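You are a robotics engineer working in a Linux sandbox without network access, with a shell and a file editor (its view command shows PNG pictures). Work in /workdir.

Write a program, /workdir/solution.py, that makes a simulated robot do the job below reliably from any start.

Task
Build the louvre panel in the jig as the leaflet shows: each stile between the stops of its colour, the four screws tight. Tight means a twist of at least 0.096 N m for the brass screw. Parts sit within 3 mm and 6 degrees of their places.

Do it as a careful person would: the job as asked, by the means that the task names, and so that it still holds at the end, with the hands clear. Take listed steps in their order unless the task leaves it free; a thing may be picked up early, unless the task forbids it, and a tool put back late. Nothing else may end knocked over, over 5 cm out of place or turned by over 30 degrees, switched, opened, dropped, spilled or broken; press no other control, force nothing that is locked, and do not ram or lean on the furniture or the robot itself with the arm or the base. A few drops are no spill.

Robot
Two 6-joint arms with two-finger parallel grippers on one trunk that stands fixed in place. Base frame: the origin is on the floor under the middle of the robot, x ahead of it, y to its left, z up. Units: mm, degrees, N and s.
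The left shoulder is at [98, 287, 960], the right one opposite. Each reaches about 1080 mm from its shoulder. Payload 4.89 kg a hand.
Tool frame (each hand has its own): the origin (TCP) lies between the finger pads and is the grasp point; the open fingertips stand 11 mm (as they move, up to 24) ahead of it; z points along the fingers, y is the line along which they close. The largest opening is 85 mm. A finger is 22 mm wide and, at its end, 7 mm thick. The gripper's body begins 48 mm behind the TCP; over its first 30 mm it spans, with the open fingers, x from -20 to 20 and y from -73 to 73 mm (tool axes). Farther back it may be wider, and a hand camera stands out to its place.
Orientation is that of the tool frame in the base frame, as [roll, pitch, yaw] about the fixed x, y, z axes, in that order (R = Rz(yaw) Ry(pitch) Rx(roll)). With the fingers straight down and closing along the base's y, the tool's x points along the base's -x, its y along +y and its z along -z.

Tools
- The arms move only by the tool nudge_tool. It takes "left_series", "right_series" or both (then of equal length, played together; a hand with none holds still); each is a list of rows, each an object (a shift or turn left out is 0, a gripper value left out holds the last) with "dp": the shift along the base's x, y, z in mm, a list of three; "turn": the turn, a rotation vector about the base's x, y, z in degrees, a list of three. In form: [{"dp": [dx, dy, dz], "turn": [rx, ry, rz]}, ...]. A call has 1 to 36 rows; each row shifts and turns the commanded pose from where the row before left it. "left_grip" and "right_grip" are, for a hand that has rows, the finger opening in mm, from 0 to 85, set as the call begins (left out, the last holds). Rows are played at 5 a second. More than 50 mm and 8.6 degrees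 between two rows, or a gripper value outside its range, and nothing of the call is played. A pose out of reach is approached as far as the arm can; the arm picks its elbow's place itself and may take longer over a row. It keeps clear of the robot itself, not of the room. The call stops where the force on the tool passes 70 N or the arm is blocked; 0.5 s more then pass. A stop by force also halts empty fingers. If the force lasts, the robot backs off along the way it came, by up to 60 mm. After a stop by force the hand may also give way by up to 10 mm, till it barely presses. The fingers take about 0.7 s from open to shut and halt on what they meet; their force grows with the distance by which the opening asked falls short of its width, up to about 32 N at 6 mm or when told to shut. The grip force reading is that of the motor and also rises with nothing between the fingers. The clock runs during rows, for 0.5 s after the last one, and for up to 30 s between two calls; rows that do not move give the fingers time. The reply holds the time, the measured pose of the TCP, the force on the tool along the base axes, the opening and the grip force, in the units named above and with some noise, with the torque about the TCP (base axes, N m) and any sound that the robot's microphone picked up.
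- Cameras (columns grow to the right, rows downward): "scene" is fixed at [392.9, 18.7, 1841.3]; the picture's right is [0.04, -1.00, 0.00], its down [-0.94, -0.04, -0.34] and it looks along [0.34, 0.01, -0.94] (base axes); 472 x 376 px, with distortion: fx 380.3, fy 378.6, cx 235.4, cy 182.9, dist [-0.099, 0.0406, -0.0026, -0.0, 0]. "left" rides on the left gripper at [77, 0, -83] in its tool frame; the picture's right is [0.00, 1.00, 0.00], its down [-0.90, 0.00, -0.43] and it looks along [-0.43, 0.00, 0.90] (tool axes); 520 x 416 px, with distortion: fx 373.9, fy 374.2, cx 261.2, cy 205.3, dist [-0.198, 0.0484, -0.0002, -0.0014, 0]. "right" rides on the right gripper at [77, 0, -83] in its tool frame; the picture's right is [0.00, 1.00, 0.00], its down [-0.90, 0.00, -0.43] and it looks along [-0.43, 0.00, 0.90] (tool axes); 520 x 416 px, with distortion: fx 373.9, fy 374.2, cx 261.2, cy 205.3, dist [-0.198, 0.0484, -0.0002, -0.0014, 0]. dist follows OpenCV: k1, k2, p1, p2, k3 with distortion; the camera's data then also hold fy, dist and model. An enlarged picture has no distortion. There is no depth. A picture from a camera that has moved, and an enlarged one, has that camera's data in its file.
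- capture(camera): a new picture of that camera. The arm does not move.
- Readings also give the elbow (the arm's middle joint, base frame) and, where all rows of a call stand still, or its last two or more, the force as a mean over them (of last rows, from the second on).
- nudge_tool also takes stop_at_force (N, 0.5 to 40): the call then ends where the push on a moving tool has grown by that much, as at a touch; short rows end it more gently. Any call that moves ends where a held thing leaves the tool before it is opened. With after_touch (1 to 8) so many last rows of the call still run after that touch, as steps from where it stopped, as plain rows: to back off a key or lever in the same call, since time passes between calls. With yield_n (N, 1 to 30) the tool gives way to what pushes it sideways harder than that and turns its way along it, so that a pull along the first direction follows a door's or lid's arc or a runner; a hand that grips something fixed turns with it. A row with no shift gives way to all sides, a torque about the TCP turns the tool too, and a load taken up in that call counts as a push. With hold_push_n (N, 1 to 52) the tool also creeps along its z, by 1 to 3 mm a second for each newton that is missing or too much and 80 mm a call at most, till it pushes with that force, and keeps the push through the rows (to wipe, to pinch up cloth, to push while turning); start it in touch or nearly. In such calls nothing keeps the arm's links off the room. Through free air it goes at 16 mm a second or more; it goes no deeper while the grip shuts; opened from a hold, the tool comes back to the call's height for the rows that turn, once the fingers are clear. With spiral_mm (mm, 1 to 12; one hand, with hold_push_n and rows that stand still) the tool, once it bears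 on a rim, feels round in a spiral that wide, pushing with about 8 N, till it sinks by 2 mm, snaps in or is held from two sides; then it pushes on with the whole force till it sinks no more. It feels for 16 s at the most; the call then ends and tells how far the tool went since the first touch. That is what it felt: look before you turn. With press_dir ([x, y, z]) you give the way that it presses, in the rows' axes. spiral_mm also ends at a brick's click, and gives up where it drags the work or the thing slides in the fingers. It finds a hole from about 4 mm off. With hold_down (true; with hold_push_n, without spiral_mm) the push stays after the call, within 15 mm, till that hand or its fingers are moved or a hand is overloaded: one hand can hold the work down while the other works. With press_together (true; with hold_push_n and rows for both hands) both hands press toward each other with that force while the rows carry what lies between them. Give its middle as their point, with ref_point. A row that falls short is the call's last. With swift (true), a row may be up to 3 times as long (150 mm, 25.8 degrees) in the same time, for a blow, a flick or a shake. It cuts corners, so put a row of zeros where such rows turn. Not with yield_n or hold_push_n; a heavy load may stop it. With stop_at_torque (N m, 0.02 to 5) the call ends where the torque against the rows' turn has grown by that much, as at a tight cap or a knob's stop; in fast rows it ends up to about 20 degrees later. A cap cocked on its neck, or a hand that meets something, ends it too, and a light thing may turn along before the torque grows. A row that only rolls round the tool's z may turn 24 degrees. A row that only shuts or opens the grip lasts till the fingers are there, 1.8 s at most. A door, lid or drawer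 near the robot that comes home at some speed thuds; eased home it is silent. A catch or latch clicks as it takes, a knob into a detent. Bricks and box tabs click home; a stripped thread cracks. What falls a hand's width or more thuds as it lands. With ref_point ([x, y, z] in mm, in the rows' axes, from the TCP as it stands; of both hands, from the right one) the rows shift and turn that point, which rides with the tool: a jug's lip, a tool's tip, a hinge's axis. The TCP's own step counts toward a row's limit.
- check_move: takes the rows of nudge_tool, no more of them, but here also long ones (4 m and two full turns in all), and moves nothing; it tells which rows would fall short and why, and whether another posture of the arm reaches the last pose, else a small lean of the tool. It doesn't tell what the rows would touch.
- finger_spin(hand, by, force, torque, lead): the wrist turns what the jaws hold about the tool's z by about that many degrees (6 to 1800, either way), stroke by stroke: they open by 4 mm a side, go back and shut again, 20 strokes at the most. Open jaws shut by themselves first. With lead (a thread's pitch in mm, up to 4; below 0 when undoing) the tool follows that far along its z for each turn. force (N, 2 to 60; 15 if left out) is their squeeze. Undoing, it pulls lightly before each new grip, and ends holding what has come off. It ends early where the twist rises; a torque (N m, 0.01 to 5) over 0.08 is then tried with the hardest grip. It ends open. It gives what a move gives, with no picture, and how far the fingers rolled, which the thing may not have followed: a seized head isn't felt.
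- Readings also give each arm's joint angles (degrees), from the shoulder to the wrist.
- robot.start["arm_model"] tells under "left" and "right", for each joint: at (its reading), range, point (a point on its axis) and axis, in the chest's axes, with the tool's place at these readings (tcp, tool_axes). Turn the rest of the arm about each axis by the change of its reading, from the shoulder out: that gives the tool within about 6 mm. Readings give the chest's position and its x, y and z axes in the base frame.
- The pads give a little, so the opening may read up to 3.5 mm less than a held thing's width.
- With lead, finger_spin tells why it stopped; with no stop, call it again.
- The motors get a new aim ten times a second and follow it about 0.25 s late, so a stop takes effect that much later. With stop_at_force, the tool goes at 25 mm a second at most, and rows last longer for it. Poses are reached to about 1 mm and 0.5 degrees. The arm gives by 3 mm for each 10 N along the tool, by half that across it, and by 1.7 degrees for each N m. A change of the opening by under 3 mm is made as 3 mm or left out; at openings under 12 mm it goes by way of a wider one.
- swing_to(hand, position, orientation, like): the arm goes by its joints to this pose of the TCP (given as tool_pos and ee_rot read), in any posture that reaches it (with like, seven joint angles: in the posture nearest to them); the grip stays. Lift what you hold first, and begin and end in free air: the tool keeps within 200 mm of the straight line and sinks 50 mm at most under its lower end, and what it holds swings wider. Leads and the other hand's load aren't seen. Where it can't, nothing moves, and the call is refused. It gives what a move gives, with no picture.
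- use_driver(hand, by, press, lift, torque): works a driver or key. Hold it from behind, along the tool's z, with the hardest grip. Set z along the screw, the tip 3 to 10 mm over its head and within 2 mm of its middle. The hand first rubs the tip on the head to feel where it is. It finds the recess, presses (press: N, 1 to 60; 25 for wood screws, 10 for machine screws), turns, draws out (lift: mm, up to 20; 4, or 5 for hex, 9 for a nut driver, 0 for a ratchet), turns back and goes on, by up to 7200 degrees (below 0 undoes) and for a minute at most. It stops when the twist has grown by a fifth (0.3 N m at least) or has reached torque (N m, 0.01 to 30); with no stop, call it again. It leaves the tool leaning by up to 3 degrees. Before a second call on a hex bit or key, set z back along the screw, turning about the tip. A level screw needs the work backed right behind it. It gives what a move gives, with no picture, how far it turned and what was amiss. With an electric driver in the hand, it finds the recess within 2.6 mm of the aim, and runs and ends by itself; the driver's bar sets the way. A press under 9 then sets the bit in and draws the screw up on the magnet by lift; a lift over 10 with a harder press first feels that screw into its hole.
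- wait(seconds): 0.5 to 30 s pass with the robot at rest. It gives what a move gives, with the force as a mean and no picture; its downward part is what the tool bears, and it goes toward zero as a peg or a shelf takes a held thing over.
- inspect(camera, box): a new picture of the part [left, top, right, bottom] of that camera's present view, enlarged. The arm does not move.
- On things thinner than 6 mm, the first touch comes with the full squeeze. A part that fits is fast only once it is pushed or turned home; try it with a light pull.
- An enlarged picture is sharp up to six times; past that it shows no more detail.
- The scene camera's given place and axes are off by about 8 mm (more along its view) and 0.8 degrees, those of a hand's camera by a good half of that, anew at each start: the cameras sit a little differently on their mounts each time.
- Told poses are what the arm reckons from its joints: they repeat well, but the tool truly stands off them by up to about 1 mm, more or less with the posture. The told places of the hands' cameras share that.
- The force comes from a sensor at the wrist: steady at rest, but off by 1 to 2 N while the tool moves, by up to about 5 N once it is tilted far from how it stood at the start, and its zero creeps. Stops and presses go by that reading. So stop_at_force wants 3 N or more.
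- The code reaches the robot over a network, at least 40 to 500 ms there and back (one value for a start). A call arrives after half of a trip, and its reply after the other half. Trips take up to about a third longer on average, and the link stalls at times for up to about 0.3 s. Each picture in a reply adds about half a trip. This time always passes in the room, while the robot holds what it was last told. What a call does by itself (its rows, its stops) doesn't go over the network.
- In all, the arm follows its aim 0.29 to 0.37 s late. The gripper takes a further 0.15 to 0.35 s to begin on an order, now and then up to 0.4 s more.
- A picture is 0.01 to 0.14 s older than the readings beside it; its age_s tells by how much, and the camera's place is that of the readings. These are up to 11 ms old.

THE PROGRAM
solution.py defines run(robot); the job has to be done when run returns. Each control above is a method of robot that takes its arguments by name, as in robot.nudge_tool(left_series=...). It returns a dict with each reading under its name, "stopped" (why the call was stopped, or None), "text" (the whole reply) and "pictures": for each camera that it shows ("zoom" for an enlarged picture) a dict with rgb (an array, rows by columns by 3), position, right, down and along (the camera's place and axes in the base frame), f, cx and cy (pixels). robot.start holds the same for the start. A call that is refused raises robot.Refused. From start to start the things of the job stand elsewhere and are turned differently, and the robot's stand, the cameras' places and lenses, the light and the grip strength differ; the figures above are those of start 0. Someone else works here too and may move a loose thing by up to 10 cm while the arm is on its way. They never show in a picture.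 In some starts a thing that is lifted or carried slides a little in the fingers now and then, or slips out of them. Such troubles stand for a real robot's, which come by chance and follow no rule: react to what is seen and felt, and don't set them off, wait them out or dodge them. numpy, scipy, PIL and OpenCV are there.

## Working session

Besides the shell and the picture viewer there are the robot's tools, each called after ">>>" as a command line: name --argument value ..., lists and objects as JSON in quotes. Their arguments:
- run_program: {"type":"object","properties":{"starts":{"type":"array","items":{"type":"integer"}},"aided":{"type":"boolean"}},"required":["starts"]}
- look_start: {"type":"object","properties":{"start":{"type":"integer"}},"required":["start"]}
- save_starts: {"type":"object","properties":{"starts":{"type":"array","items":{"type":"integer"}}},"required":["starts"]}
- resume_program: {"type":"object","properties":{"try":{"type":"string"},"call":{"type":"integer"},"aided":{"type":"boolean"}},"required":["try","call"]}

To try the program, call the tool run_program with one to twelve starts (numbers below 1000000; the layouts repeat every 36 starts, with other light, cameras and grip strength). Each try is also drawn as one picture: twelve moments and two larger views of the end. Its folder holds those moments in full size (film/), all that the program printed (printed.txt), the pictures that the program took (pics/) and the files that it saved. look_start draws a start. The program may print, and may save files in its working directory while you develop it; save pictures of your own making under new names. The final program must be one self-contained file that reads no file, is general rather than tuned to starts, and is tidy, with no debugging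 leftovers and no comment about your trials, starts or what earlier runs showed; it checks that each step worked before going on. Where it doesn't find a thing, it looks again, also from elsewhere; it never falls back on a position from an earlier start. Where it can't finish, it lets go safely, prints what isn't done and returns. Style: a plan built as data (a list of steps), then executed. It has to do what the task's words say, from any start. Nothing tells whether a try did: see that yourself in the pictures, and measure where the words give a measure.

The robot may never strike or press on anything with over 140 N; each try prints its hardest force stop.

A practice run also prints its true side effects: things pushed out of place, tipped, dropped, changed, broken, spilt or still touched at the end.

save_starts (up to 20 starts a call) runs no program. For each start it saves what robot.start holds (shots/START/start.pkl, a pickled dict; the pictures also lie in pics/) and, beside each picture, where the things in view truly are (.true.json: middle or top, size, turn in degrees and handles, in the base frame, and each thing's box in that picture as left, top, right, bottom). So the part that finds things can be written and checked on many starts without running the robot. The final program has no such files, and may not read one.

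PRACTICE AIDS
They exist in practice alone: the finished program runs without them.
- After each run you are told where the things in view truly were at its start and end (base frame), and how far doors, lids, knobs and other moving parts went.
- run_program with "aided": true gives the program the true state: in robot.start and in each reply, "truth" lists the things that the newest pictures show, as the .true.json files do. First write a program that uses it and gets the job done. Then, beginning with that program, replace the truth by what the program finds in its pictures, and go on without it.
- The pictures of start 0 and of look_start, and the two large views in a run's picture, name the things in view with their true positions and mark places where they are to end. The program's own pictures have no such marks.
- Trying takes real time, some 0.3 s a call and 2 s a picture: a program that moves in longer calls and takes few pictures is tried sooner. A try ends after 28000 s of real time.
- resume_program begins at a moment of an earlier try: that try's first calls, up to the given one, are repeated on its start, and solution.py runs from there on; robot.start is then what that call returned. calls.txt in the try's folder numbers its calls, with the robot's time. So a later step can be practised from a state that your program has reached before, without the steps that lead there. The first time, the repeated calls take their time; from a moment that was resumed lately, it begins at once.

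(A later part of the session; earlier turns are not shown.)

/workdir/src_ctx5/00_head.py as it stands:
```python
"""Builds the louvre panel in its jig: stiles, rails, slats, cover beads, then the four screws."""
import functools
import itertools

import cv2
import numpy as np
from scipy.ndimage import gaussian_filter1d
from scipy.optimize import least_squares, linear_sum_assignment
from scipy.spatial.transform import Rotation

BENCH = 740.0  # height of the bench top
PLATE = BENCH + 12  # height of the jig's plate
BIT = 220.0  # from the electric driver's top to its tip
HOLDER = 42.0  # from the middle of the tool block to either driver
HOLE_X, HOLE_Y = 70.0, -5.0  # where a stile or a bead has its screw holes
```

```bash
cd /workdir && cat src/00_head.py src/10_geometry.py src/40_arms.py src/45_hand.py
```

```text
"""Builds the louvre panel in its jig: stiles, rails, slats, cover beads, then the four screws."""
import contextlib
import functools
import itertools

import cv2
import numpy as np
from scipy.ndimage import gaussian_filter1d
from scipy.optimize import least_squares, linear_sum_assignment
from scipy.spatial.transform import Rotation

BENCH = 740.0  # height of the bench top
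PLATE = BENCH + 12  # height of the jig's plate
BIT = 220.0  # from the electric driver's top to its tip
HOLDER = 42.0  # from the middle of the tool block to either driver
HOLE_X, HOLE_Y = 70.0, -5.0  # where a stile or a bead has its screw holes


# ---------------------------------------------------------------- geometry
# A pose is a 4 x 4 matrix. Lengths are in mm, angles in degrees.

def shift(x=0.0, y=0.0, z=0.0):
    T = np.eye(4)
    T[:3, 3] = x, y, z
    return T


def turn(x=0.0, y=0.0, z=0.0):
    """The pose that turns by the rotation vector (x, y, z)."""
    T = np.eye(4)
    T[:3, :3] = cv2.Rodrigues(np.radians([x, y, z], dtype=float))[0]
    return T


def nudged(T, d):
    """T, shifted by d[:3] and turned by d[3:] in its own axes."""
    return T @ shift(*d[:3]) @ turn(*d[3:])


def inverse(T):
    out = np.eye(4)
    out[:3, :3] = T[:3, :3].T
    out[:3, 3] = -T[:3, :3].T @ T[:3, 3]
    return out


def apply(T, points):
    return np.asarray(points, float) @ T[:3, :3].T + T[:3, 3]


def difference(A, B):
    """The shift and the turn, both in the base's axes, that take pose A to pose B."""
    return B[:3, 3] - A[:3, 3], Rotation.from_matrix(B[:3, :3] @ A[:3, :3].T).as_rotvec(degrees=True)


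def distance(A, B):
    """How far apart two poses are, as (mm, degrees)."""
    return tuple(np.linalg.norm(part) for part in difference(A, B))


def moved(T, dp=(0, 0, 0), dr=(0, 0, 0)):
    """T, shifted by dp and turned on the spot by dr, in the base's axes."""
    out = turn(*dr) @ T
    out[:3, 3] = T[:3, 3] + dp
    return out


def above(T, height):
    return shift(z=height) @ T


def between(A, B, step, angle):
    """Evenly spaced poses from A (left out) to B."""
    dp, dr = difference(A, B)
    n = int(max(1, np.ceil(np.linalg.norm(dp) / step), np.ceil(np.linalg.norm(dr) / angle)))
    return [moved(A, dp * k / n, dr * k / n) for k in range(1, n + 1)]


def flat(x, y, z, yaw):
    return shift(x, y, z) @ turn(z=yaw)


def yaw_of(T):
    return np.degrees(np.arctan2(T[1, 0], T[0, 0]))


def tilt_of(T):
    return np.degrees(np.arccos(np.clip(T[2, 2], -1, 1)))


def unit(v):
    return np.asarray(v, float) / np.linalg.norm(v)


def upright(T):
    """The turn about a bar's length that brings the face that is now uppermost to its top."""
    return max((turn(x=roll) for roll in (0, 90, 180, 270)), key=lambda R: (T @ R)[2, 2])


def spread_out(poses, points):
    """The same points, as each of these poses places them."""
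    return np.einsum("nij,mj->nmi", poses[:, :3, :3], points) + poses[:, None, :3, 3]


FINGERS_DOWN = turn(y=180)
HALF_TURNS = [np.eye(4), turn(z=180), turn(x=180), turn(y=180)]


# ---------------------------------------------------------------- reach and clearance

SIDE = {"left": 1, "right": -1}
UPPER_ARM, FOREARM, SIDESTEP, WRIST, HAND = 425.0, 392.0, 134.1, 100.0, 242.1
JOINT_LOW = np.array([-160, -85, 9, -60, 25, -171])  # the joints' ranges, less a margin
JOINT_HIGH = np.array([160, 105, 150, 200, 155, 171])


def shoulder(side):
    return np.array([60.0, 420.0 * SIDE[side], 960.0])


def heading(side, point):
    """The direction in which an arm reaches out to a point."""
    return np.degrees(np.arctan2(*(point[:2] - shoulder(side)[:2])[::-1]))


def joints_for(side, poses):
    """The six joint angles for each tool pose, with the elbow up. Out of reach, the elbow is at zero."""
    m, poses = SIDE[side], np.reshape(poses, (-1, 4, 4))
    z = poses[:, :3, 2]
    wrist = poses[:, :3, 3] - HAND * z - shoulder(side)
    radius = np.maximum(np.hypot(wrist[:, 0], wrist[:, 1]), SIDESTEP)
    bearing = np.arctan2(wrist[:, 1], wrist[:, 0]) + m * np.arcsin(SIDESTEP / radius)
    out, across = arm_plane(bearing)
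    axis = np.cross(z, across)
    axis /= np.maximum(np.linalg.norm(axis, axis=1, keepdims=True), 1e-9)
    ahead, up = np.sum((wrist - WRIST * axis) * out, 1), (wrist - WRIST * axis)[:, 2]
    elbow = np.arccos(np.clip((ahead ** 2 + up ** 2 - UPPER_ARM ** 2 - FOREARM ** 2) / (2 * UPPER_ARM * FOREARM), -1, 1))
    lift = np.arctan2(ahead, up) - np.arctan2(FOREARM * np.sin(elbow), UPPER_ARM + FOREARM * np.cos(elbow))
    dip = np.arctan2(-axis[:, 2], np.sum(axis * out, 1))
    swing = np.pi / 2 + m * np.arcsin(np.clip(np.sum(z * across, 1), -1, 1))
    roll = -m * np.arctan2(np.sum(poses[:, :3, 1] * axis, 1), -np.sum(poses[:, :3, 0] * axis, 1))
    return np.degrees(np.stack([-m * bearing, lift, elbow, lift + elbow - dip, swing, roll], 1))


def arm_plane(bearing):
    c, s = np.cos(bearing), np.sin(bearing)
    return np.stack([c, s, 0 * c], 1), np.stack([-s, c, 0 * c], 1)


def arm_at(side, joints):
    """For each set of joint angles, the tool's pose and the middles of balls that cover the arm."""
    m, up = SIDE[side], np.array([0.0, 0.0, 1.0])
    q = np.radians(np.reshape(joints, (-1, 6))).T[:, :, None]
    out, across = arm_plane(-m * q[0, :, 0])
    bend, dip = q[1] + q[2], q[1] + q[2] - q[3]
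    elbow = shoulder(side) + UPPER_ARM * (np.sin(q[1]) * out + np.cos(q[1]) * up) - m * 7 * across
    knuckle = elbow + FOREARM * (np.sin(bend) * out + np.cos(bend) * up)
    axis = np.cos(dip) * out - np.sin(dip) * up
    corner = knuckle - m * (SIDESTEP - 7) * across
    wrist = corner + WRIST * axis
    z = np.sin(q[4]) * np.cross(across, axis) - m * np.cos(q[4]) * across
    x = -np.cos(q[5]) * axis - m * np.sin(q[5]) * np.cross(axis, z)
    poses = np.tile(np.eye(4), (len(z), 1, 1))
    poses[:, :3] = np.stack([x, np.cross(z, x), z, wrist + HAND * z], 2)
    links = [(elbow, knuckle, 17), (knuckle + m * 20 * across, corner, 7), (corner - 16 * axis, wrist, 6)]
    return poses, np.stack([a + (b - a) * k for a, b, n in links for k in np.linspace(0, 1, n)], 1)


ARM_RADII = np.r_[62, 60, 55, 48, np.full(26, 43.0)]


def hand_balls(gap):
    """Balls (x, y, z, radius) that cover the hand at this opening, in the tool frame."""
    tip, half = fingertip(gap), gap / 2
    balls = [(0, 0, z, 44) for z in range(-135, -271, -27)]
    balls += [(28 * np.cos(a), 28 * np.sin(a), -108, 15) for a in np.arange(8) * np.pi / 4]
    balls += [(-45, 0, -95, 19), (-45, 0, -114, 19), (83, 0, -101, 27), (55, 0, -120, 14)]
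    for s in (-1, 1):
        balls += [(x, s * (half + 3.75), tip - 3.75 - 7 * k, 3.75) for x in (-7.25, 0, 7.25) for k in range(5)]
        balls += [(x, s * (half + y), tip - back, 4) for x in (-3, 3) for y, back in ((6, 14), (9, 22), (10, 30))]
        balls += [(x, s * (half + 9), tip - 45, 9) for x in (-11, 0, 11)]
        knee, hip = np.array([half + 27, tip - 50]), np.array([53 + 0.14 * gap, -62 - 0.3 * gap])
        balls += [(x, s * y, z, 11) for x in (-5, 5) for y, z in np.linspace(knee, hip, 4)]
        balls += [(0, s * 14, -68, 21), (0, s * 30, -80, 21)]
    return np.array(balls, float)


def gaps_to(points, radii, things):
    """For each row of balls, the least gap to the boxes of these (shape, pose) pairs."""
    least = np.full(len(points), 99.0)
    low, high = points.min(1) - radii.max(), points.max(1) + radii.max()
    for shape, T in things:
        corners = apply(T, list(itertools.product(*zip(shape.low.min(0), shape.high.max(0)))))
        rows = np.all((low < corners.max(0) + 40) & (high > corners.min(0) - 40), 1)
        if rows.any():
            local = apply(inverse(T), points[rows]).astype(np.float32)
            for a, b in zip(shape.low, shape.high):
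                beyond = np.abs(local - ((a + b) / 2).astype(np.float32)) - ((b - a) / 2).astype(np.float32)
                gap = np.linalg.norm(np.maximum(beyond, 0), axis=2) + np.minimum(beyond.max(2), 0) - radii
                least[rows] = np.minimum(least[rows], gap.min(1))
    return least


# ---------------------------------------------------------------- a hand and its camera

NO_WAY = 100.0  # the price of a pose that the hand cannot take


class Trouble(Exception):
    """Something did not go as planned; the step looks again and tries anew."""


class NoWay(Trouble):
    """A hand finds no free way to a pose, and so has not moved."""


class Hand:
    def __init__(self, robot, side, world):
        self.robot, self.side, self.world = robot, side, world
        self.other = None
        self.mount = np.eye(4)  # how far the camera is off its told place
        self.tint = np.ones(3)  # the gains that take out its colour cast
        self.jig = None  # the jig's pose as this hand sees it
        self.held = None  # the name of what the hand holds
        self.load = None  # its shape, and its pose in the tool frame
        self.random = np.random.default_rng(0)
        self.read(robot.start)
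        self.aim = self.pose  # the commanded pose

    def read(self, reply):
        self.pose = shift(*reply[f"{self.side}_tool_pos"])
        self.pose[:3, :3] = Rotation.from_euler("xyz", reply[f"{self.side}_ee_rot"], degrees=True).as_matrix()
        self.gap = float(reply[f"{self.side}_finger_gap"])
        self.force = np.array(reply.get(f"{self.side}_mean force", reply[f"{self.side}_ft_force"]), float)
        self.torque = np.array(reply[f"{self.side}_torque"], float)
        self.reply = reply

    # ---- moving

    def play(self, poses, grip=None, **options):
        """Runs through these poses, one a row. Tells whether a force stopped it."""
        for first in range(0, len(poses), 36):
            rows = []
            for T in poses[first:first + 36]:
                dp, dr = difference(self.aim, T)
                rows.append({"dp": dp.tolist(), "turn": dr.tolist()})
                self.aim = T
            if grip is not None:
                options[f"{self.side}_grip"] = float(grip)
            self.read(self.robot.nudge_tool(**{f"{self.side}_series": rows}, **options))
            stopped = self.reply["stopped"]
            if stopped or "hold_push_n" in options:
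                self.aim = self.pose
            if "left the tool" in str(stopped):
                self.rest(1.0)
            self.mind_load()
            if stopped:
                return True
        return False

    def line(self, goal, step=30.0, **options):
        return self.play(between(self.aim, goal, step, 6.0), **options)

    def feel(self, goal, force, step=4.0, **options):
        """Goes slowly toward the goal. Tells whether it met something."""
        return self.line(goal, step, stop_at_force=force, **options)

    def rest(self, seconds=0.5):
        self.read(self.robot.wait(seconds=seconds))
        self.mind_load()

    def mind_load(self):
        """Raises Trouble if the fingers have shut on nothing where they held something."""
        if self.held and self.gap < 2.5:
            name, self.world.lost[self.held] = self.held, self.pose @ self.load[1]
            self.held = self.load = None
            raise Trouble(f"the {name} has slipped out of the {self.side} hand")

    def grip(self, opening):
        self.play([self.aim] * 3, opening)

    def release(self, opening):
        self.grip(opening)
        self.held = self.load = None

    def settle(self, goal):
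        """The arm takes aims in steps of 1 mm and 0.5 degrees. Goes to the step nearest to the goal."""
        for _ in range(3):
            dp, dr = difference(self.pose, goal)
            dp, dr = np.round(dp) * (np.abs(dp) > 0.62), np.round(2 * dr) / 2 * (np.abs(dr) > 0.32)
            if not dp.any() and not dr.any():
                break
            if self.line(moved(self.aim, dp, dr), 5):
                raise Trouble(f"the {self.side} hand met something")

    def slide(self, dp, force, step=4.0):
        """Goes slowly by whole millimetres. Tells whether it met something."""
        return self.feel(moved(self.aim, np.round(dp)), force, step)

    # ---- planning

    def balls(self, joints, gap, load):
        poses, arm = arm_at(self.side, joints)
        hand = hand_balls(gap)
        if load is not None:
            hand = np.vstack([hand, np.c_[apply(load[1], load[0].skin), np.zeros(len(load[0].skin))]])
        return (spread_out(poses, hand[:, :3]), hand[:, 3]), (arm, ARM_RADII)

    def room_at(self, joints, gap=None, load=None, skip=()):
        """The least gap to anything at each set of joint angles; far below zero if out of reach."""
        room = np.full(len(joints), -99.0)
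        rows = np.all((joints > JOINT_LOW) & (joints < JOINT_HIGH), 1)
        if not rows.any():
            return room
        things = self.world.things(skip)
        if self.other.load and not {"other hand", "other load"} & set(skip):
            things.append((self.other.load[0], self.other.pose @ self.other.load[1]))
        groups = self.balls(joints[rows], self.gap if gap is None else gap, load)
        room[rows] = np.min([gaps_to(points, radii, things) for points, radii in groups], 0)
        if "other hand" not in skip:
            theirs = self.other.balls(joints_for(self.other.side, self.other.pose), self.other.gap, None)
            for (points, radii), (spots, sizes) in itertools.product(groups, theirs):
                big, large = radii > 10, sizes > 10
                apart = np.linalg.norm(points[:, big, None] - spots[:, None, large], axis=3)
                room[rows] = np.minimum(room[rows], (apart - radii[big, None] - sizes[large]).min((1, 2)) - 5)
        return room

    def room(self, poses, gap=None, load=None, skip=()):
        return self.room_at(joints_for(self.side, poses), gap, load, skip)

    def price(self, poses, gap, skip=(), rise=60.0):
        """What speaks against each pose: little room at it or above it, or an arm at full stretch."""
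        skip = (*skip, "other hand")
        room = np.minimum(self.room(poses, gap, skip=skip), self.room(shift(z=rise) @ poses, gap, skip=skip))
        stretch = np.maximum(25 - joints_for(self.side, poses)[:, 2], 0) / 4
        return stretch + 4 * np.clip(2 - room, 0, 3) + 0.3 * np.clip(8 - room, 0, 6) + NO_WAY * (room < -0.5)

    def route(self, goal, gap):
        """Joint angles along a free way to the goal, over one or two waypoints if need be."""
        start, end = joints_for(self.side, [self.aim, goal])
        start, gap = np.clip(start, JOINT_LOW + 0.1, JOINT_HIGH - 0.1), max(gap, self.gap)
        ends = self.room_at(np.array([start, end]), gap, self.load)

        def leg(a, b):
            way = np.linspace(a, b, int(np.abs((b - a) * [1, 1, 1, 0.5, 0.5, 0.3]).max()) + 2)
            need = np.full(len(way), 14.0)
            for spot, room in zip((start, end), ends):
                need = np.minimum(need, room - 1 + 1.5 * np.abs(way - spot).max(1))
            return way if np.all(self.room_at(way, gap, self.load) >= need) else None

        way = leg(start, end)
        if way is not None:
            return way
        ahead, behind = [], []
        for attempt in range(250):
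            wild = min(1.0, attempt / 60)
            share = self.random.choice([0.0, 0.5, 1.0, self.random.random()])
            base = arm_at(self.side, start + share * (end - start))[0][0]
            lift = [-self.random.uniform(0, 30 + 220 * wild), self.random.normal(0, 90 * wild),
                    self.random.uniform(20, 70 + 130 * wild)]
            via = joints_for(self.side, moved(base, lift, self.random.normal(0, 12 * wild, 3)))[0]
            if self.room_at(via[None], gap, self.load)[0] < 16:
                continue
            first, last = leg(start, via), leg(via, end)
            if first is not None and last is not None:
                return np.vstack([first, last])
            pairs = [(first, b) for b in behind[-4:] if first is not None]
            pairs += [(a, last) for a in ahead[-4:] if last is not None]
            for a, b in pairs:
                middle = leg(a[-1], b[0])
                if middle is not None:
                    return np.vstack([a, middle, b])
            ahead += [first] if first is not None else []
            behind += [last] if last is not None else []
        raise NoWay(f"no free way for the {self.side} hand")

    def travel(self, goal, grip=None):
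        """Goes to the goal by a free way, easing in and out."""
        if distance(self.aim, self.pose)[0] > 2.5:
            self.aim = self.pose
        if max(distance(self.aim, goal)) < 0.1 and abs((self.gap if grip is None else grip) - self.gap) < 3:
            return
        joints = self.route(goal, self.gap if grip is None else grip)
        poses = arm_at(self.side, joints)[0]
        step, angle = (32.0, 6.0) if self.load else (42.0, 7.5)
        moves = np.array([distance(a, b) for a, b in zip(poses, poses[1:])]) / [step, angle]
        run = np.r_[0, np.cumsum(moves.max(1) + 1e-6)]
        speeds = np.r_[0.35, 0.7, np.ones(max(0, int(np.ceil(run[-1] - 2.1)))), 0.7, 0.35]
        marks = np.cumsum(speeds) * run[-1] / speeds.sum()
        rows = arm_at(self.side, np.stack([np.interp(marks, run, q) for q in joints.T], 1))[0]
        rows = between(self.aim, rows[0], 45, 8) + list(rows[1:-1]) + [goal]
        if self.play(rows, grip) or distance(self.pose, goal)[0] > 5:
            raise Trouble(f"the {self.side} hand was held up on its way")

    # ---- looking

    def view(self, picture):
        view = View(picture, self.gap, self.mount, self.tint)
        if self.load:
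            view.blinds.append((self.load[0], view.tool @ self.load[1]))
        return view

    def look(self):
        self.rest()
        return self.view(self.robot.capture(camera=self.side)["pictures"][self.side])

    def lookouts(self, target, far, yaw, tilt, turns):
        """Free tool poses that put the target in the picture's clear part, those nearest the wish first."""
        options, clear = [], unit([0.42 if self.load else 0.0, -0.08, 1])
        for dy, dt, scale in itertools.product(turns, (0, 8, 16, 26, 36, 46, -12, -24, -36), (1.0, 0.85, 1.2, 1.5)):
            camera = turn(z=yaw + dy) @ turn(y=25.48 - tilt - dt) @ FINGERS_DOWN @ LENS
            camera[:3, 3] = target - camera[:3, :3] @ clear * far * scale
            cost = abs((dy + 90) % 180 - 90) / 3 + abs(yaw + dy) / 30 + abs(dt) + 60 * abs(scale - 1)
            options.append((cost + 40 * (dt < 0) + 25 * (dt > 40 or scale > 1.3), camera @ inverse(LENS)))
        poses = np.array([T for _, T in sorted(options, key=lambda option: option[0])])
        return poses[self.room(poses, 85.0, self.load) > 14]

    def look_at(self, target, far, yaw=0.0, tilt=20.0, turns=(0, -20, 20, -40, 40), grip=85.0, patch=()):
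        """A view of the target, in which nothing known hides the points of the patch round it."""
        points, things = np.reshape(patch, (-1, 3)) + target, self.world.things()
        poses = (T for T in self.lookouts(np.asarray(target, float), far, yaw, tilt, turns)
                 if not hidden((T @ LENS)[:3, 3], points, things, 0.0).any())
        for T in itertools.islice(poses, 0, 25, 5):
            with contextlib.suppress(NoWay):
                self.travel(T, None if self.load else grip)
                return self.look()
        raise Trouble(f"the {self.side} hand finds no place to look from")


class World:
    """Where the things are, as far as is known."""

    def __init__(self):
        self.shapes, self.poses = {}, {}
        self.lost = {}  # where things were last seen that have fallen or are not found
        self.snags = []  # where the fingers have failed to grip
        self.put("bench", Shape([], [[(560, 1500), (-900, 900), (BENCH - 50, BENCH)]]), np.eye(4))

    def put(self, name, shape, T):
        self.shapes[name], self.poses[name] = shape, T

    def drop(self, name):
        self.poses.pop(name, None)

    def refit(self, name, views, slack):
        """Brings a thing's pose up to date. Tells whether it is still about where it was."""
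        shape = self.shapes[name]
        fit = Fit(shape, self.poses[name], views, slack, self.things(skip=(name,)))
        note("refit", name, fit.share, fit.support, fit.pose, np.r_[difference(self.poses[name], fit.pose)])  # dev
        if fit.share < 0.55 or (fit.share < 0.8 and fit.support < 0.35):
            return False
        self.poses[name] = fit.pose
        for floor in (BENCH, PLATE):
            z = floor - shape.low[:, 2].min()
            if abs(fit.pose[2, 3] - z) < 2.5 and tilt_of(fit.pose) < 1.0 and shape.size[2] > 12:
                self.poses[name] = flat(*fit.pose[:2, 3], z, yaw_of(fit.pose))
        return True

    def things(self, skip=()):
        return [(self.shapes[name], T) for name, T in self.poses.items() if name not in skip]

    def on_bench(self):
        """The things whose true shapes are known."""
        return self.things(skip=("bench", "leaflet", "wall", "tools"))
```

```bash
cd /workdir && cat src/50_shop.py src/90_plan.py devlib.py r.sh w.sh l.sh
```

```text
# ---------------------------------------------------------------- getting to know the bench

WOODWORK = ["red stile", "blue stile", "rail 1", "rail 2", "bead 1", "bead 2"]
SLATS = [f"slat {k}" for k in range(1, 7)]
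RIGHT_SIDE = [(20, -20), (20, -290), (20, -540)]  # the spots that show the jig and the bench to its right
GLANCES = [(0, 0), (70, 90), (-70, -90), (-70, 110), (90, -70)]  # where a search looks instead, try by try


class Shop:
    """The two hands and what they know of the bench."""

    def __init__(self, robot):
        self.robot, self.world = robot, World()
        self.left, self.right = Hand(robot, "left", self.world), Hand(robot, "right", self.world)
        self.left.other, self.right.other = self.right, self.left
        self.seated = set()  # the names of the parts that are in their places
        self.misses = {}  # how far a part was off its place the last time
        self.jig_cleared = False  # whether the jig's plate may serve to lay a part on for a while
        self.block_in_use = True  # whether screws are left in the screw block
        self.driver_home = None  # where the driver stood
        self.tries = 0  # how often the present step has failed

    def spot(self, x, y, z=0.0):
        """A point given in the jig's frame."""
        return apply(self.right.jig, (x, y, z))

    def park(self, hand):
        hand.travel(shift(520, 400 * SIDE[hand.side], 1080) @ FINGERS_DOWN, None if hand.load else 85.0)

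    def set_up(self):
        """Finds the jig and calibrates both hand cameras on it."""
        world = self.world
        world.put("unknown", block((700, 1500), (-900, 900), (BENCH, BENCH + 260)), np.eye(4))
        self.park(self.left)
        for centre in ((800, 0), (800, -200), (800, 150), (700, 0)):
            share, jig, _ = find_jig(self.right.look_at((*centre, PLATE), 420), centre)
            if share > 0.6:
                break
        else:
            raise Trouble("the jig is not to be seen")
        self.right.jig = jig
        world.put("unknown", block((-250, 600), (-900, 900), (0, 55)), jig)
        world.put("jig", JIG, jig)
        world.put("wall", block((-900, 700), (670, 900), (-800, 1000)), jig)
        world.put("leaflet", block((150, 500), (-330, 330), (0, 260)), jig)
        world.put("tools", block((-150, 200), (430, 620), (0, 220)), jig)
        for hand in (self.right, self.left):
            self.calibrate(hand)
            self.park(hand)
        world.put("jig", JIG, self.right.jig)
        world.drop("unknown")
        views = [self.left.look_at(self.spot(120, 250), 400), self.right.look_at(self.spot(120, -130), 400)]
        (score, foot), = Plan(views, 0, self.spot(250, 0), (200, 450)).scan(LEAFLET_FOOT, range(-40, 41, 2), 1)
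        note("leaflet", score, foot)  # dev
        if score > 0.6:
            world.put("leaflet", block((-3, 150), (-216, 216), (0, 335)), foot @ turn(y=35))

    def calibrate(self, hand):
        jig, pictures, hand.tint = self.right.jig, [], np.ones(3)
        for x, y, yaw, far, gap in ((0, 0, 0, 350, 85), (-20, 110, -60, 260, 35), (-20, -110, -60, 260, 55),
                                    (-20, -110, 60, 260, 20), (-20, 110, 60, 260, 45)):
            pictures.append(hand.look_at(apply(jig, (x, y, 10)), far, yaw, grip=gap))
        _, jig, along = fit_jig(pictures[0], jig)
        for view in pictures:
            view.pose = view.told @ shift(z=along)
        hand.mount, hand.jig, quality = calibrate(pictures, jig)
        note("calibrated", hand.side, hand.mount, hand.jig, quality)  # dev
        if quality < 0.75:
            raise Trouble(f"the {hand.side} camera does not agree with the jig")
        hand.tint = tint_from(pictures[0], hand.jig)

    def overview(self, hand, spots, far=420):
        """Views of these spots of the bench; each new try looks from a little elsewhere."""
        self.park(hand.other)
        dx, dy = GLANCES[self.tries % len(GLANCES)]
        views = [hand.look_at(self.spot(x + dx, min(y + dy, 480)), far) for x, y in spots]
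        [keep("survey", view) for view in views]  # dev
        return views

    def search(self, names, views, centre, half):
        """Finds anew those of the named things that are neither in their places nor in a hand."""
        world = self.world
        loose = [name for name in names if name not in {*self.seated, self.left.held, self.right.held}]
        last = {name: world.poses.pop(name, world.lost.get(name)) for name in loose if name in {*world.poses, *world.lost}}
        for kind, group in itertools.groupby(loose, kind_of):
            group, others = list(group), world.on_bench()
            found = kind.search(views, self.spot(*centre), half, others, len(group), [last[n] for n in group if n in last])
            moves = [[min(distance(last[name], T)[0], 150) if name in last else 150 + rank for T in found]
                     for rank, name in enumerate(group)]
            for row, column in zip(*linear_sum_assignment(moves)):
                world.put(group[row], kind.shape, found[column])
                note("found", group[row], found[column])  # dev
        world.lost.update({name: T for name, T in last.items() if name not in world.poses})

    def survey_woodwork(self):
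        views = self.overview(self.right, RIGHT_SIDE)
        self.search(WOODWORK, views, (40, -260), (300, 500))
        return views

    def survey_supplies(self):
        """Finds what stands to the left of the jig: the drivers in their block, the slats, the screw block."""
        world = self.world
        views = self.overview(self.left, [(0, 290), (90, 460)])
        if self.left.held != "driver":
            views.append(self.left.look_at(self.spot(60, 500, 200), 300, tilt=25))
            self.search(["driver"], views, (50, 480), (240, 200))
        if "driver" in world.poses:
            top = world.poses["driver"]
            guesses = [flat(*top[:2, 3], BENCH, yaw_of(top) + yaw) @ shift(-HOLDER) for yaw in (0, 180)]
            fit = max((Fit(TOOL_BLOCK, T, views, (5, 5, 0, 0, 0, 12), [(DRIVER, top)]) for T in guesses), key=lambda fit: fit.share)
            note("tool block", fit.share, fit.pose)  # dev
            if fit.share > 0.55:
                world.drop("tools")
                world.put("tool block", TOOL_BLOCK, fit.pose)
                world.put("hand driver", block((-17, 17), (-17, 17), (70, 197)), fit.pose @ shift(-HOLDER))
        self.search([*SLATS, "comb", "screw block"], views, (50, 390), (330, 240))
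        if "comb" not in world.poses and all(name in world.poses and name not in self.seated for name in SLATS):
            middle = np.mean([world.poses[name][:2, 3] for name in SLATS], 0)
            world.put("comb", COMB, flat(*middle, BENCH, yaw_of(world.poses[SLATS[0]]) + 90))
        return views

    def hunt(self, hand, name, overview):
        """Finds a part that may have fallen and lie anyhow: where it was last, else where its colour shows."""
        world, shape = self.world, kind_of(name).shape
        hue, family = ("white", SLATS) if name in SLATS else ("brown", WOODWORK)
        last = [T for T in (world.poses.pop(name, None), world.lost.get(name)) if T is not None]
        alike = [(world.shapes[other], world.poses[other]) for other in family if other in world.poses]
        plan = Plan(overview, 20, self.spot(20, 200 * SIDE[hand.side]), (240, 460), 4.0, alike)
        patches = plan.scan(outline(hue, 130, 12, 16), range(0, 180, 10), 2, 100.0)
        searched = []
        for T in [*last, *(T for score, T in patches if score > 0.2)]:
            centre = np.r_[T[:2, 3], BENCH + 30]
            if all(np.linalg.norm(centre - spot) > 70 for spot in searched):
                searched.append(centre)
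                views = [hand.look_at(centre, 340, heading(hand.side, centre) + yaw, 24) for yaw in (-50, 0, 50)]
                pose = find_fallen(shape, hue, views, centre, world.on_bench(), alike)
                [keep("hunt " + name, view, T=pose, centre=centre, world=dict(world.poses)) for view in views]  # dev
                note("HUNT", name, centre, pose)  # dev
                if pose is not None:
                    world.lost[name] = pose
                    return world.put(name, shape, pose)
        raise Trouble(f"the {name} is not to be seen")

    def locate(self, hand, name, survey):
        """The pose of a loose part, from a close look at it."""
        world, kind = self.world, kind_of(name)
        if self.tries or name not in world.poses:
            overview = survey()
            if name not in world.poses or name in world.lost or self.tries > 2:
                self.hunt(hand, name, overview)
        T = world.poses[name]
        yaw = (yaw_of(T) + 90 * (1 + (name in WOODWORK))) % 180 - 90
        view = hand.look_at(T[:3, 3], 260, yaw, 15, (0, 180, -180, -30, 30, -60, 60, -90, 90))
        keep("pre " + name, view, T=T)  # dev
        if not world.refit(name, [view], kind.slack):
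            raise Trouble(f"the {name} is not where it was")
        T = world.poses[name]
        if kind.shape in (BEAD, SLAT) and T[2, 2] < 0:
            T = T @ turn(x=180)
        world.poses[name] = bead_way_round(T, view) if kind.shape is BEAD else T
        return world.poses[name]

    def free_spots(self, length, width):
        """Poses on the bench or on the jig's plate where a bar of this size has room, the handiest first."""
        jig, plan = self.right.jig, Plan(self.overview(self.right, RIGHT_SIDE), 0, self.spot(20, -300), (320, 480), 3.0)
        patch = np.array(list(itertools.product(np.linspace(-0.5, 0.5, 24) * (length + 16), np.linspace(-0.5, 0.5, 6) * (width + 26), [0])))
        spots = np.array([jig @ flat(x, y, BENCH - PLATE, yaw)
                          for x in range(-140, 201, 17) for y in range(-600, -190, 17) for yaw in range(0, 180, 15)])
        spots = spots[plan.at("green", spread_out(spots, patch)).mean(1) > 0.93]
        if self.jig_cleared:
            spots = np.array([*spots, *(jig @ flat(x, y, 0, 90) for x in (-20, 0, 20, 40) for y in (0, -20))])
        room = gaps_to(spread_out(shift(z=9) @ spots, patch), np.zeros(len(patch)), self.world.on_bench())
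        order = np.argsort(np.abs(spots[:, 0, 3] - jig[0, 3] + 20) / 40 - np.minimum(room, 9))
        return spots[order][room[order] > 1]
# ---------------------------------------------------------------- the plan

def park_hands(shop):
    shop.park(shop.left)
    shop.park(shop.right)


PLAN = [
    ("find the jig", Shop.set_up),
    ("find the slats, screws and tools", Shop.survey_supplies),
    ("clear the jig", clear_jig),
    ("lay the red stile", fit_woodwork, "red stile", stile_seats, -1),
    ("lay the blue stile", fit_woodwork, "blue stile", stile_seats, 1),
    ("fit the left rail", fit_woodwork, "rail 1", rail_seats, 1),
    ("fit the right rail", fit_woodwork, "rail 2", rail_seats, -1),
    *((f"slide in {name}", fit_slat, name, y, 15 if y > -80 else 9) for name, y in zip(SLATS, range(80, -81, -32))),
    ("lay the far bead", fit_woodwork, "bead 1", bead_seats, 1),
    ("lay the near bead", fit_woodwork, "bead 2", bead_seats, -1),
    *((f"stand {name} in its hole", fit_screw, name, *corner) for name, corner in zip(SCREWS, itertools.product((1, -1), (-1, 1)))),
    *((f"tighten {name}", tighten, name) for name in SCREWS),
    ("put the driver back", put_driver_back),
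    ("clear the hands", park_hands),
]
TRIES = 8


def back_off(shop):
    """After a trouble: checks what the hands hold, and raises those that are close to something."""
    for hand in (shop.left, shop.right):
        hand.rest()
        hand.aim = hand.pose
        if not hand.held and hand.room([hand.pose], 85.0)[0] < 10:
            hand.line(moved(hand.aim, 45 * way_out(hand.aim)), 15, stop_at_force=15)


def attempt(shop, title, action, *details):
    """Does a step, trying again after a trouble. Tells whether it is done."""
    shop.world.snags.clear()
    for shop.tries in range(TRIES):
        try:
            if shop.tries:
                back_off(shop)
            action(shop, *details)
            return True
        except (Trouble, shop.robot.Refused) as trouble:
            print(f"{title}: {trouble}")
            note("TROUBLE", title, trouble, shop.left.reply["stopped"], shop.right.reply["stopped"])  # dev
    return False


def let_go(shop):
    """Lowers what the hands still hold until it rests on something, and releases it."""
    for hand in (shop.left, shop.right):
        if hand.held == "driver":
            put_driver_back(shop)
        elif hand.held:
            hand.slide((0, 0, BENCH - hand.pose[2, 3]), 4.0)
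            leave(hand)
    park_hands(shop)


def run(robot):
    shop = Shop(robot)
    for number, step in enumerate(PLAN):
        if not attempt(shop, *step):
            attempt(shop, "let go", let_go)
            print("Not done: " + "; ".join(title for title, *_ in PLAN[number:]))
            return
    print("The panel is built.")


import pickle,time,traceback,os
np.set_printoptions(precision=2,suppress=True,linewidth=200)
CALLS=[0];CLOCK=[0];LOG=[]
class Spy:
    def __init__(s,r): s._r=r;s.start=r.start;s.Refused=r.Refused;s.truth=r.start.get('truth')
    def __getattr__(s,n):
        f=getattr(s._r,n)
        def g(**k):
            r=f(**k);CALLS[0]+=1;CLOCK[0]=r.get('clock',CLOCK[0])
            if r.get('truth'): s.truth=r['truth']
            for key in r:
                if 'sound' in key or 'heard' in key: note('SOUND',r[key])
            if r.get('stopped') and 'stop_at_force' not in k: note('STOP',n,r['stopped'])
            return r
        return g
def note(*a):
    print('[%d %.0f]'%(CALLS[0],CLOCK[0]),*[pp(x) for x in a])
def pp(x):
    if isinstance(x,np.ndarray) and x.shape==(4,4): return '<%s r%s>'%(x[:3,3].round(1),Rotation.from_matrix(x[:3,:3]).as_euler('xyz',degrees=True).round(1))
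    if isinstance(x,(float,np.floating)): return '%.2f'%x
    return x
def keep(tag,view,**k):
    v=View.__new__(View);v.__dict__.update(view.__dict__);v.rgb=np.clip(view.rgb,0,255).astype(np.uint8);v.smooth=None
    v.blinds=[(s.__dict__,T) for s,T in view.blinds]
    pickle.dump((v.__dict__,k),open('v%04d_%s_%d.pkl'%(CALLS[0],tag.replace(' ','_'),len(LOG)),'wb'));LOG.append(0)
def named(s):
    for k,v in [*globals().items(),*(('STILE["%s"]'%k,v) for k,v in STILE.items())]:
        if v is s: return k
    return s.__dict__
def unnamed(v):
    if isinstance(v,str): return eval(v)
    s=Shape.__new__(Shape);s.__dict__.update(v);return s
def checkpoint(job,tag):
    d=dict(calls=CALLS[0],poses=job.world.poses,lost=job.world.lost,shapes={k:named(v) for k,v in job.world.shapes.items()},
        hands={h.side:dict(mount=h.mount,tint=h.tint,aim=h.aim,jig=h.jig,held=h.held,pose=h.pose,gap=h.gap,load=h.load and (named(h.load[0]),h.load[1])) for h in(job.left,job.right)},
        job={k:v for k,v in job.__dict__.items() if k not in('robot','world','left','right')})
    pickle.dump(d,open('ck_%s.pkl'%tag,'wb'))
def restore(job,path):
    d=pickle.load(open(path,'rb'));CALLS[0]=d['calls'];job.world.poses=d['poses'];job.world.lost=d.get('lost',{});job.jig_cleared=True
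    for k,v in d['shapes'].items(): job.world.shapes[k]=unnamed(v)
    for h in(job.left,job.right):
        h.__dict__.update(d['hands'][h.side])
        if h.load: h.load=unnamed(h.load[0]),h.load[1]
    job.__dict__.update(d['job'])
def run(robot):
    shop=Shop(Spy(robot));first=0;t0=time.process_time()
    if RESUME: restore(shop,RESUME[0]);first=RESUME[1]
    try:
        for number,step in list(enumerate(PLAN))[first:LAST]:
            if number in SKIP: continue
            STEP[0]=number;ok=attempt(shop,*step)
            if not ok:
                note('FAILED',number,step[0])
                if not GO_ON or number<5 or shop.left.held or shop.right.held: break
                shop.world.drop(step[2] if len(step)>2 else '')
            shop.right.rest();checkpoint(shop,'%02d'%(number+1));note('DONE',number,step[0],'tries',shop.tries,'cpu',time.process_time()-t0)
        else: note('ALL DONE')
    except Exception: traceback.print_exc(file=__import__('sys').stdout)
    print(' '*3000)
STEP=[0];DROPS={};RNG=np.random.default_rng(1)
_play=Hand.play
def chaos_play(self,poses,grip=None,**k):
    "dev only: lets the load fall during a travel. DROPS: step -> list of (travel count with load, share of the way)"
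    todo=DROPS.get(STEP[0])
    if todo and self.held and not k and sys._getframe(1).f_code.co_name=='travel' and len(poses)>3:
        n,share=todo[0]
        if n>0: todo[0]=(n-1,share)
        else:
            todo.pop(0);c=max(2,int(len(poses)*share));held=self.held
            if c>2: _play(self,poses[:c-2])
            self.held=None;_play(self,poses[c-2:c+1],self.gap+16);note('CHAOS drop',held,self.pose@self.load[1]);_play(self,[self.aim]*2);_play(self,[self.aim]*5,0);self.held=held
            self.mind_load();return True
    return _play(self,poses,grip,**k)
Hand.play=chaos_play
import sys
RESUME=None;LAST=99;SKIP=();GO_ON=False
#!/bin/sh
# r.sh RUN STEP [extra python]: dev build that resumes RUN before plan step STEP; prints the call number. r.sh - : full dev build
cd /workdir
if [ "$1" = "-" ]; then echo "$2" > /tmp/t.py; else
f=$(ls /workdir/runs/$1*/ck_$(printf %02d $2).pkl | tail -1)
printf "RESUME=('$f',$2)\n$3\n" > /tmp/t.py
python3 -c "import pickle;print('$f',pickle.load(open('$f','rb'))['calls'])"; fi
./mk.sh /tmp/t.py
#!/bin/sh
# w.sh RUN FROM TO [pattern] [width]: log lines between two call numbers
sed 's/  */ /g;s/\[ /[/g' /workdir/runs/$1*/printed.txt | awk -F'[][ ]' -v a=$2 -v b=$3 '/^\[/ && $2>=a && $2<=b' | grep -E "${4:-.}" | cut -c1-${5:-170}
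#!/bin/sh
# l.sh RUN PATTERN [width]: filtered log
for d in $(ls -d /workdir/runs/$1*); do echo "== $(basename $d)"; sed 's/  */ /g;s/\[ /[/g' $d/printed.txt | grep -E "$2" | cut -c1-${3:-140}; done
```

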